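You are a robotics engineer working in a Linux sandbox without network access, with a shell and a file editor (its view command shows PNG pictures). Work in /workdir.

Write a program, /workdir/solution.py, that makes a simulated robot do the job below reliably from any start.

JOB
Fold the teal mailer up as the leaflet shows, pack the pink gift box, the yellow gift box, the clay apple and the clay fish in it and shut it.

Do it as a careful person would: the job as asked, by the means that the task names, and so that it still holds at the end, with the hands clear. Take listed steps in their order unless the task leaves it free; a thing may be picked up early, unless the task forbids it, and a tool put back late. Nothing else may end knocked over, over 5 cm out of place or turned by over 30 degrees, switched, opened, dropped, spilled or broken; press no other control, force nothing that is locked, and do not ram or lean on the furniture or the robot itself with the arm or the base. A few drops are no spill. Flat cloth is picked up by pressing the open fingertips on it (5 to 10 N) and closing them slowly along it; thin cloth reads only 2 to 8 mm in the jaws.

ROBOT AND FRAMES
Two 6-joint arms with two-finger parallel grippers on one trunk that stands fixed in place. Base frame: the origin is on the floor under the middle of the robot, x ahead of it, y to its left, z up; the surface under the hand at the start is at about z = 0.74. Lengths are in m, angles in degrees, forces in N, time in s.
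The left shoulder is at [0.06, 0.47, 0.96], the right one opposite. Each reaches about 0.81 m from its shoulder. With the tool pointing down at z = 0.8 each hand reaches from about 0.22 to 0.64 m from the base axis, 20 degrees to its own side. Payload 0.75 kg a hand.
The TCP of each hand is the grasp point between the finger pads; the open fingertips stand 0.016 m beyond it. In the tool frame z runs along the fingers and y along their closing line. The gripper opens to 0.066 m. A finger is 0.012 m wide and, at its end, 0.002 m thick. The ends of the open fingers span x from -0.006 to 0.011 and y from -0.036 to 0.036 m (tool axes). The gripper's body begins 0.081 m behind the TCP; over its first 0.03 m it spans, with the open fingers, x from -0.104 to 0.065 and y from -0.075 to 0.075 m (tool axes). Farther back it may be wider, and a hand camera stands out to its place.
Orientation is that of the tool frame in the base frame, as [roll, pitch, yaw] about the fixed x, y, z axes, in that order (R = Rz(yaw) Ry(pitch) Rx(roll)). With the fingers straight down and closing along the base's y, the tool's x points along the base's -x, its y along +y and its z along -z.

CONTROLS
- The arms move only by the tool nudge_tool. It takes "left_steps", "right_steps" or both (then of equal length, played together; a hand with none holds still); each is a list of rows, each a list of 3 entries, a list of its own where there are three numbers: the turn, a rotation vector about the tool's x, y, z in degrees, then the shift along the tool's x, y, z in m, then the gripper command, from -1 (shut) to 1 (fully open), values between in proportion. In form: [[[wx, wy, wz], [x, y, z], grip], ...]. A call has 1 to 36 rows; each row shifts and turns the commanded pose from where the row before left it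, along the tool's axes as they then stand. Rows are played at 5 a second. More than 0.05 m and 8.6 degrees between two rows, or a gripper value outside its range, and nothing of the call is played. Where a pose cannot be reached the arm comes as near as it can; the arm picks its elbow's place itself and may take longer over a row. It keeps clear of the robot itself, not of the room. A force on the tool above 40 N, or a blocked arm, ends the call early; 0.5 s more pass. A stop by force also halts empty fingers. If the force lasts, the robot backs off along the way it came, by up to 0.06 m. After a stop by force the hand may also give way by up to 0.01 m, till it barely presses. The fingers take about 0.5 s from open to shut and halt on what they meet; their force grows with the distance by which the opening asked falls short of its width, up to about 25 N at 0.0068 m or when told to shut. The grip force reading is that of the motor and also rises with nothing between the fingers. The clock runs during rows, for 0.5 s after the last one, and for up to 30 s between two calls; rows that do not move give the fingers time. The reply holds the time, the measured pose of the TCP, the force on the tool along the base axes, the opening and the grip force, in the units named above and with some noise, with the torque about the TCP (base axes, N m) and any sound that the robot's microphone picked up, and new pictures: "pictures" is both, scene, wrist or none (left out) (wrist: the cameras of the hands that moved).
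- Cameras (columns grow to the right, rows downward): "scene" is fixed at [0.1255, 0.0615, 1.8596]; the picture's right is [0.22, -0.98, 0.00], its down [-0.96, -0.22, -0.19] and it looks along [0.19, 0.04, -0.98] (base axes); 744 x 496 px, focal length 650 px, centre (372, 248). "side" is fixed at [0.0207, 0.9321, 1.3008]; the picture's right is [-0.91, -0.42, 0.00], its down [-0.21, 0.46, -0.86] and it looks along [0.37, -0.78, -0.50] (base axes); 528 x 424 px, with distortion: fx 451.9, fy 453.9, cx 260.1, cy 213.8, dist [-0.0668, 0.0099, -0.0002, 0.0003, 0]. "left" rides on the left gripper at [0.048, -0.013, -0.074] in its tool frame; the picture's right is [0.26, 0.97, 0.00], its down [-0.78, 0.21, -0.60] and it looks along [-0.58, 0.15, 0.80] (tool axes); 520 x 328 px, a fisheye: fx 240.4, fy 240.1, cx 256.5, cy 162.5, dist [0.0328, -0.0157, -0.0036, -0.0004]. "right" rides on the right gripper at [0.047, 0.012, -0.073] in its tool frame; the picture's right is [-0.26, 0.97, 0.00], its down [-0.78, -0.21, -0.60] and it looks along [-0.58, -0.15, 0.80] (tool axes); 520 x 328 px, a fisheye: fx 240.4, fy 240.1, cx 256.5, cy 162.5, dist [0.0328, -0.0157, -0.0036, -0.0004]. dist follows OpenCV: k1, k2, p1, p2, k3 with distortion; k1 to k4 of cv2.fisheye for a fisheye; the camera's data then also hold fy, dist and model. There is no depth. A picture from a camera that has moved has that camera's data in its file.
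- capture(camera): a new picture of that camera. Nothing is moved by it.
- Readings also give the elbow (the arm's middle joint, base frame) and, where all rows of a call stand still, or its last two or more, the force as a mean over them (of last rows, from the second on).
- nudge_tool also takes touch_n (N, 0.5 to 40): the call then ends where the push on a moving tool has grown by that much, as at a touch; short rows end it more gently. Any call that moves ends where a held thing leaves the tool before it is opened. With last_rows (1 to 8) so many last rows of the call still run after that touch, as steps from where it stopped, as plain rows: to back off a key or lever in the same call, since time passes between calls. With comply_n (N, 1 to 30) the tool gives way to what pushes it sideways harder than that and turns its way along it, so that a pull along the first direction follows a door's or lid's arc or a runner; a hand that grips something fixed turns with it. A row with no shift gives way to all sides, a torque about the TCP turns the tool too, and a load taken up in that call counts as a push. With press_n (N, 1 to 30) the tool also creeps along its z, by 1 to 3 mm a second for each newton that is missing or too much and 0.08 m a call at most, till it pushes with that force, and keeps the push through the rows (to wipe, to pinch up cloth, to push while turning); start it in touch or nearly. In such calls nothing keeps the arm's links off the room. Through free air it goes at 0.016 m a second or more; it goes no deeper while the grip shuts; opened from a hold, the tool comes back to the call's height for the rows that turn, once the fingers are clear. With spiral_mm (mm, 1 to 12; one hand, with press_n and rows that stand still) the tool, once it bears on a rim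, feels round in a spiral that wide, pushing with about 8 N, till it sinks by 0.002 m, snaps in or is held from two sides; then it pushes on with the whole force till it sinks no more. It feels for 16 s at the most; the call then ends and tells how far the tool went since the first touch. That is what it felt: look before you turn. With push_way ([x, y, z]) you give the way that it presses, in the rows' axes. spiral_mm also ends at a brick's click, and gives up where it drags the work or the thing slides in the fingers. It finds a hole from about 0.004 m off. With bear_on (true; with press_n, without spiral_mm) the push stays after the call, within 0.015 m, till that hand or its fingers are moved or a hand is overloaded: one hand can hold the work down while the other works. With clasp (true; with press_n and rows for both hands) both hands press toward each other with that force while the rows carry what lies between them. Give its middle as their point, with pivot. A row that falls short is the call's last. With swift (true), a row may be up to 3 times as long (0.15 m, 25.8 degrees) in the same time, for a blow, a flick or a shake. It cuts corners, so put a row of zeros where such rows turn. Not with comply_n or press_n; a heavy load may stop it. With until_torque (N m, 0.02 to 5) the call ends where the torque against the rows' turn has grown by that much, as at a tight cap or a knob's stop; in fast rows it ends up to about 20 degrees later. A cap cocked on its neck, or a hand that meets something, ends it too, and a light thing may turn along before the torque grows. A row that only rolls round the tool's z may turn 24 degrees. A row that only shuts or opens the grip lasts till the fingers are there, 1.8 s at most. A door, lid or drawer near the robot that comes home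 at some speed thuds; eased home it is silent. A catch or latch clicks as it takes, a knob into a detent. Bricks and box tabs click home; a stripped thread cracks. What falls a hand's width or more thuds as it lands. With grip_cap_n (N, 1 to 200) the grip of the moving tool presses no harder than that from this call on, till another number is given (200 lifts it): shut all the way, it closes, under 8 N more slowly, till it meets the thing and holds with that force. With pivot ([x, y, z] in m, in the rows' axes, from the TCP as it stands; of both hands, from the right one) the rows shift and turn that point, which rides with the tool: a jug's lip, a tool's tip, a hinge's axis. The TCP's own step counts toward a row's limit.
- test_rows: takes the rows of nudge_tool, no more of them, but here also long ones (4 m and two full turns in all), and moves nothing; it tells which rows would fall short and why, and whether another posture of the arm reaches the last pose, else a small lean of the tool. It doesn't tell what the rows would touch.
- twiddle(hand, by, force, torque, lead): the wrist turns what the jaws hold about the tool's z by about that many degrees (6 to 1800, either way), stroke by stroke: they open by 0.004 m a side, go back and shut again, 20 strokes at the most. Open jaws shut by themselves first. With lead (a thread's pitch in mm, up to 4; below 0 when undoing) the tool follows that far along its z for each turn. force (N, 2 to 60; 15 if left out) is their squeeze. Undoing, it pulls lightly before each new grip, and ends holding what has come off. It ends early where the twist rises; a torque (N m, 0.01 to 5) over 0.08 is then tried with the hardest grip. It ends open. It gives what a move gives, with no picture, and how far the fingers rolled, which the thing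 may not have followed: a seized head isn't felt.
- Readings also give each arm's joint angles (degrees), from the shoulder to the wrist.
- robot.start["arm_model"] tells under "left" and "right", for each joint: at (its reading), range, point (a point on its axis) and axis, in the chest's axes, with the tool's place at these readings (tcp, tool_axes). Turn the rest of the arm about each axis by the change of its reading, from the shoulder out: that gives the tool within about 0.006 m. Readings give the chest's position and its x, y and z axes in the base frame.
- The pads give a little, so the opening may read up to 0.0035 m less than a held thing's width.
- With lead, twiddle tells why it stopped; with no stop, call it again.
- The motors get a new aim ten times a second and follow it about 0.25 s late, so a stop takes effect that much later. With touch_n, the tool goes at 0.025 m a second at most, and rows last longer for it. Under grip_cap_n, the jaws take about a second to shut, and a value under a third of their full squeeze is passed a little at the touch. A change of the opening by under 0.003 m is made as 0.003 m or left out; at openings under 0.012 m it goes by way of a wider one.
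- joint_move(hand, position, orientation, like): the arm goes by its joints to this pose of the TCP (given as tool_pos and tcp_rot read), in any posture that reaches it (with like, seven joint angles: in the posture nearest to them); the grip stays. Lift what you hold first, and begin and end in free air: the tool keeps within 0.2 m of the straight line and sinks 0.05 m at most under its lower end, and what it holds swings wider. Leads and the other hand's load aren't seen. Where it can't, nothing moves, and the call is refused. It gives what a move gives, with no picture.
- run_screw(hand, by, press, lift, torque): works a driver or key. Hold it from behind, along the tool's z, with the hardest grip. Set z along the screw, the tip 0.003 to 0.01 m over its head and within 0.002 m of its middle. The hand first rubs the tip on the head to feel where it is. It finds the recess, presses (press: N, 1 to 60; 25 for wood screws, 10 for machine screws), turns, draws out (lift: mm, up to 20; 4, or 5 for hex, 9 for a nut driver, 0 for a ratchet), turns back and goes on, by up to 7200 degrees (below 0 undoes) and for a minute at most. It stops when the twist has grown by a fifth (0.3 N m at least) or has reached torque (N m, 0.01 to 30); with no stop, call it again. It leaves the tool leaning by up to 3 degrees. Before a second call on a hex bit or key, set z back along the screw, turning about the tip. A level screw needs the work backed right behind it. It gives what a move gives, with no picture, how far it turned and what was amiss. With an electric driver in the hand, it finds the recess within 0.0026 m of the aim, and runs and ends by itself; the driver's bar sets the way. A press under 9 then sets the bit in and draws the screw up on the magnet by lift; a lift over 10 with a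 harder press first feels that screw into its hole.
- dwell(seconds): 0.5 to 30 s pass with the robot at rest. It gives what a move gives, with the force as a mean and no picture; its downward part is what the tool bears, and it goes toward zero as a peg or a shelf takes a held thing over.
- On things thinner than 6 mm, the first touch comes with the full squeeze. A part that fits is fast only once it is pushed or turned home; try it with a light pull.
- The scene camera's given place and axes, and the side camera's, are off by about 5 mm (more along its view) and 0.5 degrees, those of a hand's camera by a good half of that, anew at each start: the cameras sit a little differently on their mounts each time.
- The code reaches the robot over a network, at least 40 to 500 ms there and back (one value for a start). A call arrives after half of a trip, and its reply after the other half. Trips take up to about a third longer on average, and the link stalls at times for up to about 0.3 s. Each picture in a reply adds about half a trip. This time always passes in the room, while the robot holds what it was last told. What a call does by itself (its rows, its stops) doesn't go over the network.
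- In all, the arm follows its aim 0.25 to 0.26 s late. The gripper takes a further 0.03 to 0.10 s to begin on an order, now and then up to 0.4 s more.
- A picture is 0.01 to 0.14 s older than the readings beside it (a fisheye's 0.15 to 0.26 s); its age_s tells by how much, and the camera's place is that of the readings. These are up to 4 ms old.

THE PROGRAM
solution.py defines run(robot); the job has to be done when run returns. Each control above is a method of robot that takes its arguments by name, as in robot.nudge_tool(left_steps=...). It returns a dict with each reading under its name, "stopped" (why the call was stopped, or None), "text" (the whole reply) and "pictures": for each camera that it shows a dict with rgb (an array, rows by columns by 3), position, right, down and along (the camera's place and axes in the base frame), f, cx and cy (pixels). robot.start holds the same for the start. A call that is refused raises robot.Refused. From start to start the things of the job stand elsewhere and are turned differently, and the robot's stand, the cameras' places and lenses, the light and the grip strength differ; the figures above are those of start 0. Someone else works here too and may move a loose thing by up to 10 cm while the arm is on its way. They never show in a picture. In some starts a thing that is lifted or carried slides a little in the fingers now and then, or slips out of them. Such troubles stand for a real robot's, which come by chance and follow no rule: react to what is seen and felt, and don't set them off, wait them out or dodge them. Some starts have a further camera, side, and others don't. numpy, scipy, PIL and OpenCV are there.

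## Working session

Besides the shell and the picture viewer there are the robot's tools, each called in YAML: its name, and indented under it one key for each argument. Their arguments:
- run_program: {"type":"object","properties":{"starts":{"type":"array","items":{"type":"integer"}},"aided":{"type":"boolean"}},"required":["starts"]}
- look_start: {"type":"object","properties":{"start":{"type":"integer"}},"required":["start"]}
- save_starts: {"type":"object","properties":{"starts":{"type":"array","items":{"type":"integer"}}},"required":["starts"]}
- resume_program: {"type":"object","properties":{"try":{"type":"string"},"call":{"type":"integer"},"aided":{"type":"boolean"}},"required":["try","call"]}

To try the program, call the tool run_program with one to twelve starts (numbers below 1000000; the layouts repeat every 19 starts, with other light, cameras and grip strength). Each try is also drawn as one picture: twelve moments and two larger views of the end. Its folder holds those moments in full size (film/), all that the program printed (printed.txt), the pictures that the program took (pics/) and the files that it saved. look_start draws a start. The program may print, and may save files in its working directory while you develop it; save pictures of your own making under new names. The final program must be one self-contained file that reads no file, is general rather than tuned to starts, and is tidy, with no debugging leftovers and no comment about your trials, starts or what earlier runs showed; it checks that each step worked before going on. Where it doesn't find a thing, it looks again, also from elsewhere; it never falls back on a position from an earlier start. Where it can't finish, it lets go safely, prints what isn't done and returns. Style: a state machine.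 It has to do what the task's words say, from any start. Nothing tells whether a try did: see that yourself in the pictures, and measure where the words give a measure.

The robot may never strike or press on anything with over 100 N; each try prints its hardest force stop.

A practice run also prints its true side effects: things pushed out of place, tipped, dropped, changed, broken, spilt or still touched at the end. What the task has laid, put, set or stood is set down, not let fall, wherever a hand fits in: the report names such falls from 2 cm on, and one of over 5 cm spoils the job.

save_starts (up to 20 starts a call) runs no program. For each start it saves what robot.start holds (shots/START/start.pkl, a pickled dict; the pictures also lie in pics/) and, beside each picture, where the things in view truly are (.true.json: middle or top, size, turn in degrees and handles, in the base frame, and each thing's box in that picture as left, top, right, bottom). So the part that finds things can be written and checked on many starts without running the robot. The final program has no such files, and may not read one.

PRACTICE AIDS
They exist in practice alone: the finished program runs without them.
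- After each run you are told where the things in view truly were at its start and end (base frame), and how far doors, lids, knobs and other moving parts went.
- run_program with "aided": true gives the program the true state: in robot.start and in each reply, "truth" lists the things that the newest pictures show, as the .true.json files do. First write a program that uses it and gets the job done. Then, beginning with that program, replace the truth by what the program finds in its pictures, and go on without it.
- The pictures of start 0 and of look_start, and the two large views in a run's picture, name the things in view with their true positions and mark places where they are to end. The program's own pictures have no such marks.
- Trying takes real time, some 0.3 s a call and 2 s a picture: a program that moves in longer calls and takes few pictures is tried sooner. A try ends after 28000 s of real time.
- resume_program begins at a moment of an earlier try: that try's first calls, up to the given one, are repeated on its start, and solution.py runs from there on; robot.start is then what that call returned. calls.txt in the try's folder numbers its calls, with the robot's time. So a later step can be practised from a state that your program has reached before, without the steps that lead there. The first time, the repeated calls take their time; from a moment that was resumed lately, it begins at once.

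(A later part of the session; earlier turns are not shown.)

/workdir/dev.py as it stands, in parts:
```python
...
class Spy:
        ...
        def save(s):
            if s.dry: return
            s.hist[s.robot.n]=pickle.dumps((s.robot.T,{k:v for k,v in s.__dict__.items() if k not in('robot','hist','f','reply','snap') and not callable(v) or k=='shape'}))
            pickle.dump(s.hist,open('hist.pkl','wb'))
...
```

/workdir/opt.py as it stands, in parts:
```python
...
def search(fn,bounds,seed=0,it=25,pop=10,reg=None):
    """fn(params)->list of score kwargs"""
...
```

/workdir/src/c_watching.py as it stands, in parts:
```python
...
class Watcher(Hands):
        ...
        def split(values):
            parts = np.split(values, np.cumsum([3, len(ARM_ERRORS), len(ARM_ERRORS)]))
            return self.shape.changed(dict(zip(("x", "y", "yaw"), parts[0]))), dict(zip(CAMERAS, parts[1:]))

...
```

View /workdir/runs/098_start100/film.png

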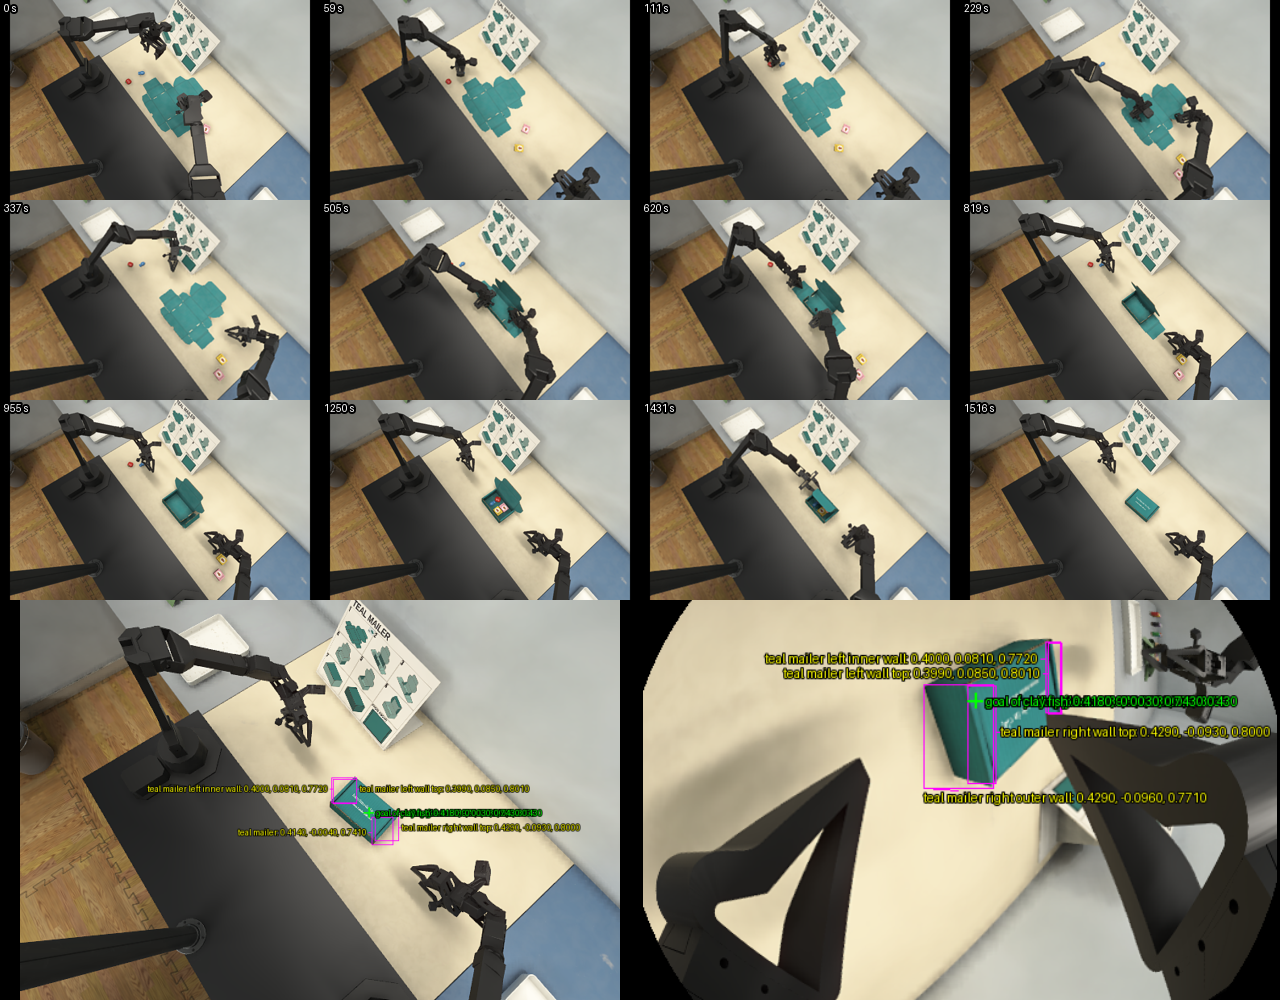

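```bash
cd /workdir && ls runs/098_start100/pics | tail -12; cat > sheet.py <<'P'
import sys,glob,re
from PIL import Image, ImageDraw
run=sys.argv[1]
ds=sorted(glob.glob(f'runs/{run}_start*'))
W,H=312,197
out=Image.new('RGB',(W*4,H*((len(ds)+1)//2)))
for i,d in enumerate(ds):
    for j,cam in enumerate(('right','left')):
        fs=sorted(glob.glob(f'{d}/pics/*_{cam}.png'),key=lambda f:int(re.search(r'(\d+)_'+cam,f)[1]))
        im=Image.open(fs[-1]).convert('RGB').crop((130,0,442,197))
        ImageDraw.Draw(im).text((3,3),d.split('_')[-1]+' '+cam,fill=(255,0,0))
        out.paste(im,((i%2*2+j)*W,i//2*H))
out.save(f'sheet_{run}.png')
P
python3 sheet.py 098; echo; grep -n "" runs/098_start106/calls.txt | sed -n 28,110p | cut -c1-170
```

```text
625_left.json
625_left.png
627_right.json
627_right.png
628_left.json
628_left.png
630_right.json
630_right.png
631_left.json
631_left.png
632_scene.json
632_scene.png

28:28 47.2 s capture
29:29 50.1 s nudge_tool
30:30 51.8 s nudge_tool
31:31 51.9 s capture
32:32 54.5 s nudge_tool
33:33 56.2 s nudge_tool
34:34 59.5 s nudge_tool
35:35 61.5 s nudge_tool
36:36 64.4 s nudge_tool
37:37 65.7 s nudge_tool
38:38 68.0 s nudge_tool
39:39 69.9 s nudge_tool
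40:40 71.8 s nudge_tool
41:41 73.8 s nudge_tool
42:42 76.3 s nudge_tool
43:43 76.5 s capture
44:44 79.5 s nudge_tool
45:45 81.1 s nudge_tool
46:46 81.3 s capture
47:47 83.9 s nudge_tool
48:48 85.8 s nudge_tool
49:49 92.0 s nudge_tool
50:50 93.9 s nudge_tool
51:51 96.0 s nudge_tool
52:52 97.2 s nudge_tool
53:53 99.3 s nudge_tool
54:54 101.2 s nudge_tool
55:55 105.5 s nudge_tool
56:56 105.6 s capture
57:57 105.9 s capture
58:58 106.1 s capture
59:59 110.5 s nudge_tool
60:60 110.6 s capture
61:61 113.2 s nudge_tool
62:62 114.9 s nudge_tool
63:63 115.1 s capture
64:64 117.7 s nudge_tool
65:65 119.3 s nudge_tool
66:66 123.2 s nudge_tool
67:67 125.2 s nudge_tool
68:68 127.1 s nudge_tool
69:69 128.3 s nudge_tool
70:70 130.6 s nudge_tool
71:71 132.7 s nudge_tool
72:72 134.5 s nudge_tool
73:73 136.6 s nudge_tool
74:74 139.3 s nudge_tool
75:75 139.6 s capture
76:76 145.6 s nudge_tool
77:77 147.4 s nudge_tool
78:78 147.5 s capture
79:79 150.1 s nudge_tool
80:80 152.0 s nudge_tool
81:81 155.8 s nudge_tool
82:82 157.9 s nudge_tool
83:83 162.2 s nudge_tool
84:84 163.4 s nudge_tool
85:85 165.7 s nudge_tool
86:86 167.6 s nudge_tool
87:87 169.4 s nudge_tool
88:88 171.5 s nudge_tool
89:89 174.1 s nudge_tool
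90:90 174.2 s capture
91:91 177.8 s nudge_tool
92:92 179.9 s nudge_tool
93:93 182.1 s nudge_tool
94:94 188.0 s nudge_tool
95:95 190.7 s nudge_tool
96:96 194.6 s nudge_tool
97:97 194.7 s capture
98:98 195.0 s capture
99:99 195.2 s capture
100:100 199.4 s nudge_tool
101:101 202.3 s nudge_tool
102:102 205.1 s nudge_tool
103:103 207.4 s nudge_tool
104:104 209.6 s nudge_tool
105:105 211.2 s nudge_tool
106:106 213.4 s nudge_tool
107:107 221.3 s nudge_tool
108:108 222.4 s nudge_tool
109:109 227.2 s nudge_tool
110:110 232.3 s nudge_tool
```

View /workdir/sheet_098.png

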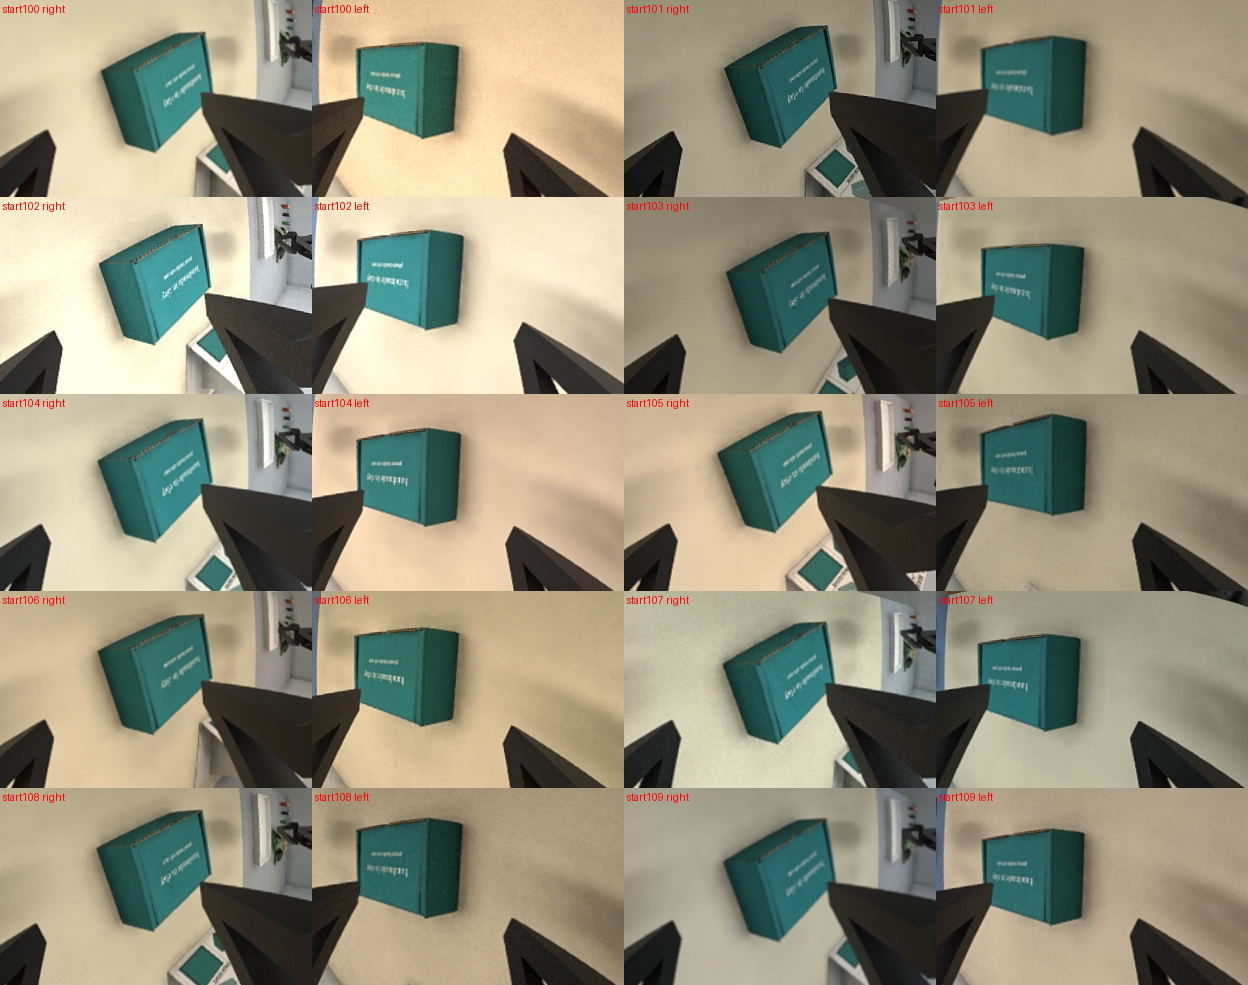

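```bash
cd /workdir && ls runs/098_start106/pics/*.png | sed 's/.*\///' | sed -n 15,36p | tr '\n' ' '; echo; ls runs/098_start109/pics/*.png | sed 's/.*\///' | sed -n 15,40p | tr '\n' ' '; echo; sed -n 24,75p runs/098_start109/calls.txt | tr '\n' ';'; cat > sheet2.py <<'P'
import sys,glob,re,os
from PIL import Image, ImageDraw
d,a,b=sys.argv[1],int(sys.argv[2]),int(sys.argv[3])
fs=sorted(glob.glob(f'{d}/pics/*.png'),key=lambda f:int(os.path.basename(f).split('_')[0]))[a:b]
W,H=400,260
out=Image.new('RGB',(W*4,H*((len(fs)+3)//4)))
for i,f in enumerate(fs):
    im=Image.open(f).convert('RGB').resize((W,H))
    ImageDraw.Draw(im).text((3,3),os.path.basename(f),fill=(255,0,0))
    out.paste(im,(i%4*W,i//4*H))
out.save(sys.argv[4])
P
python3 sheet2.py runs/098_start106 16 28 s106.png; python3 sheet2.py runs/098_start109 16 32 s109.png
```

```text
022_left.png 026_right.png 027_left.png 029_right.png 030_left.png 031_scene.png 034_scene.png 037_right.png 053_right.png 057_left.png 071_right.png 072_left.png 073_scene.png 075_scene.png 078_left.png 093_left.png 097_right.png 111_right.png 120_right.png 121_left.png 122_scene.png 138_right.png 
025_left.png 028_right.png 029_left.png 031_right.png 032_left.png 033_scene.png 036_scene.png 039_left.png 049_right.png 050_left.png 051_scene.png 053_scene.png 057_right.png 073_right.png 082_right.png 084_left.png 085_scene.png 102_right.png 103_left.png 105_right.png 106_left.png 107_scene.png 123_right.png 124_left.png 126_right.png 127_left.png 
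24 45.5 s capture;25 45.9 s capture;26 46.2 s capture;27 51.6 s nudge_tool;28 51.9 s capture;29 54.7 s nudge_tool;30 56.5 s nudge_tool;31 56.8 s capture;32 58.9 s nudge_tool;33 61.0 s nudge_tool;34 62.4 s nudge_tool;35 64.5 s nudge_tool;36 65.9 s nudge_tool;37 70.7 s nudge_tool;38 70.9 s capture;39 71.5 s capture;40 71.9 s capture;41 76.4 s nudge_tool;42 76.6 s capture;43 80.8 s nudge_tool;44 82.6 s nudge_tool;45 82.9 s capture;46 85.6 s nudge_tool;47 87.3 s nudge_tool;48 90.7 s nudge_tool;49 92.8 s nudge_tool;50 96.9 s nudge_tool;51 98.3 s nudge_tool;52 100.7 s nudge_tool;53 102.6 s nudge_tool;54 104.6 s nudge_tool;55 106.7 s nudge_tool;56 109.3 s nudge_tool;57 109.6 s capture;58 115.0 s nudge_tool;59 117.1 s nudge_tool;60 119.6 s nudge_tool;61 127.5 s nudge_tool;62 130.1 s nudge_tool;63 134.2 s nudge_tool;64 134.4 s capture;65 134.8 s capture;66 135.2 s capture;67 139.6 s nudge_tool;68 142.5 s nudge_tool;69 145.6 s nudge_tool;70 147.9 s nudge_tool;71 150.1 s nudge_tool;72 151.9 s nudge_tool;73 154.3 s nudge_tool;74 162.2 s nudge_tool;75 163.3 s nudge_tool;
```

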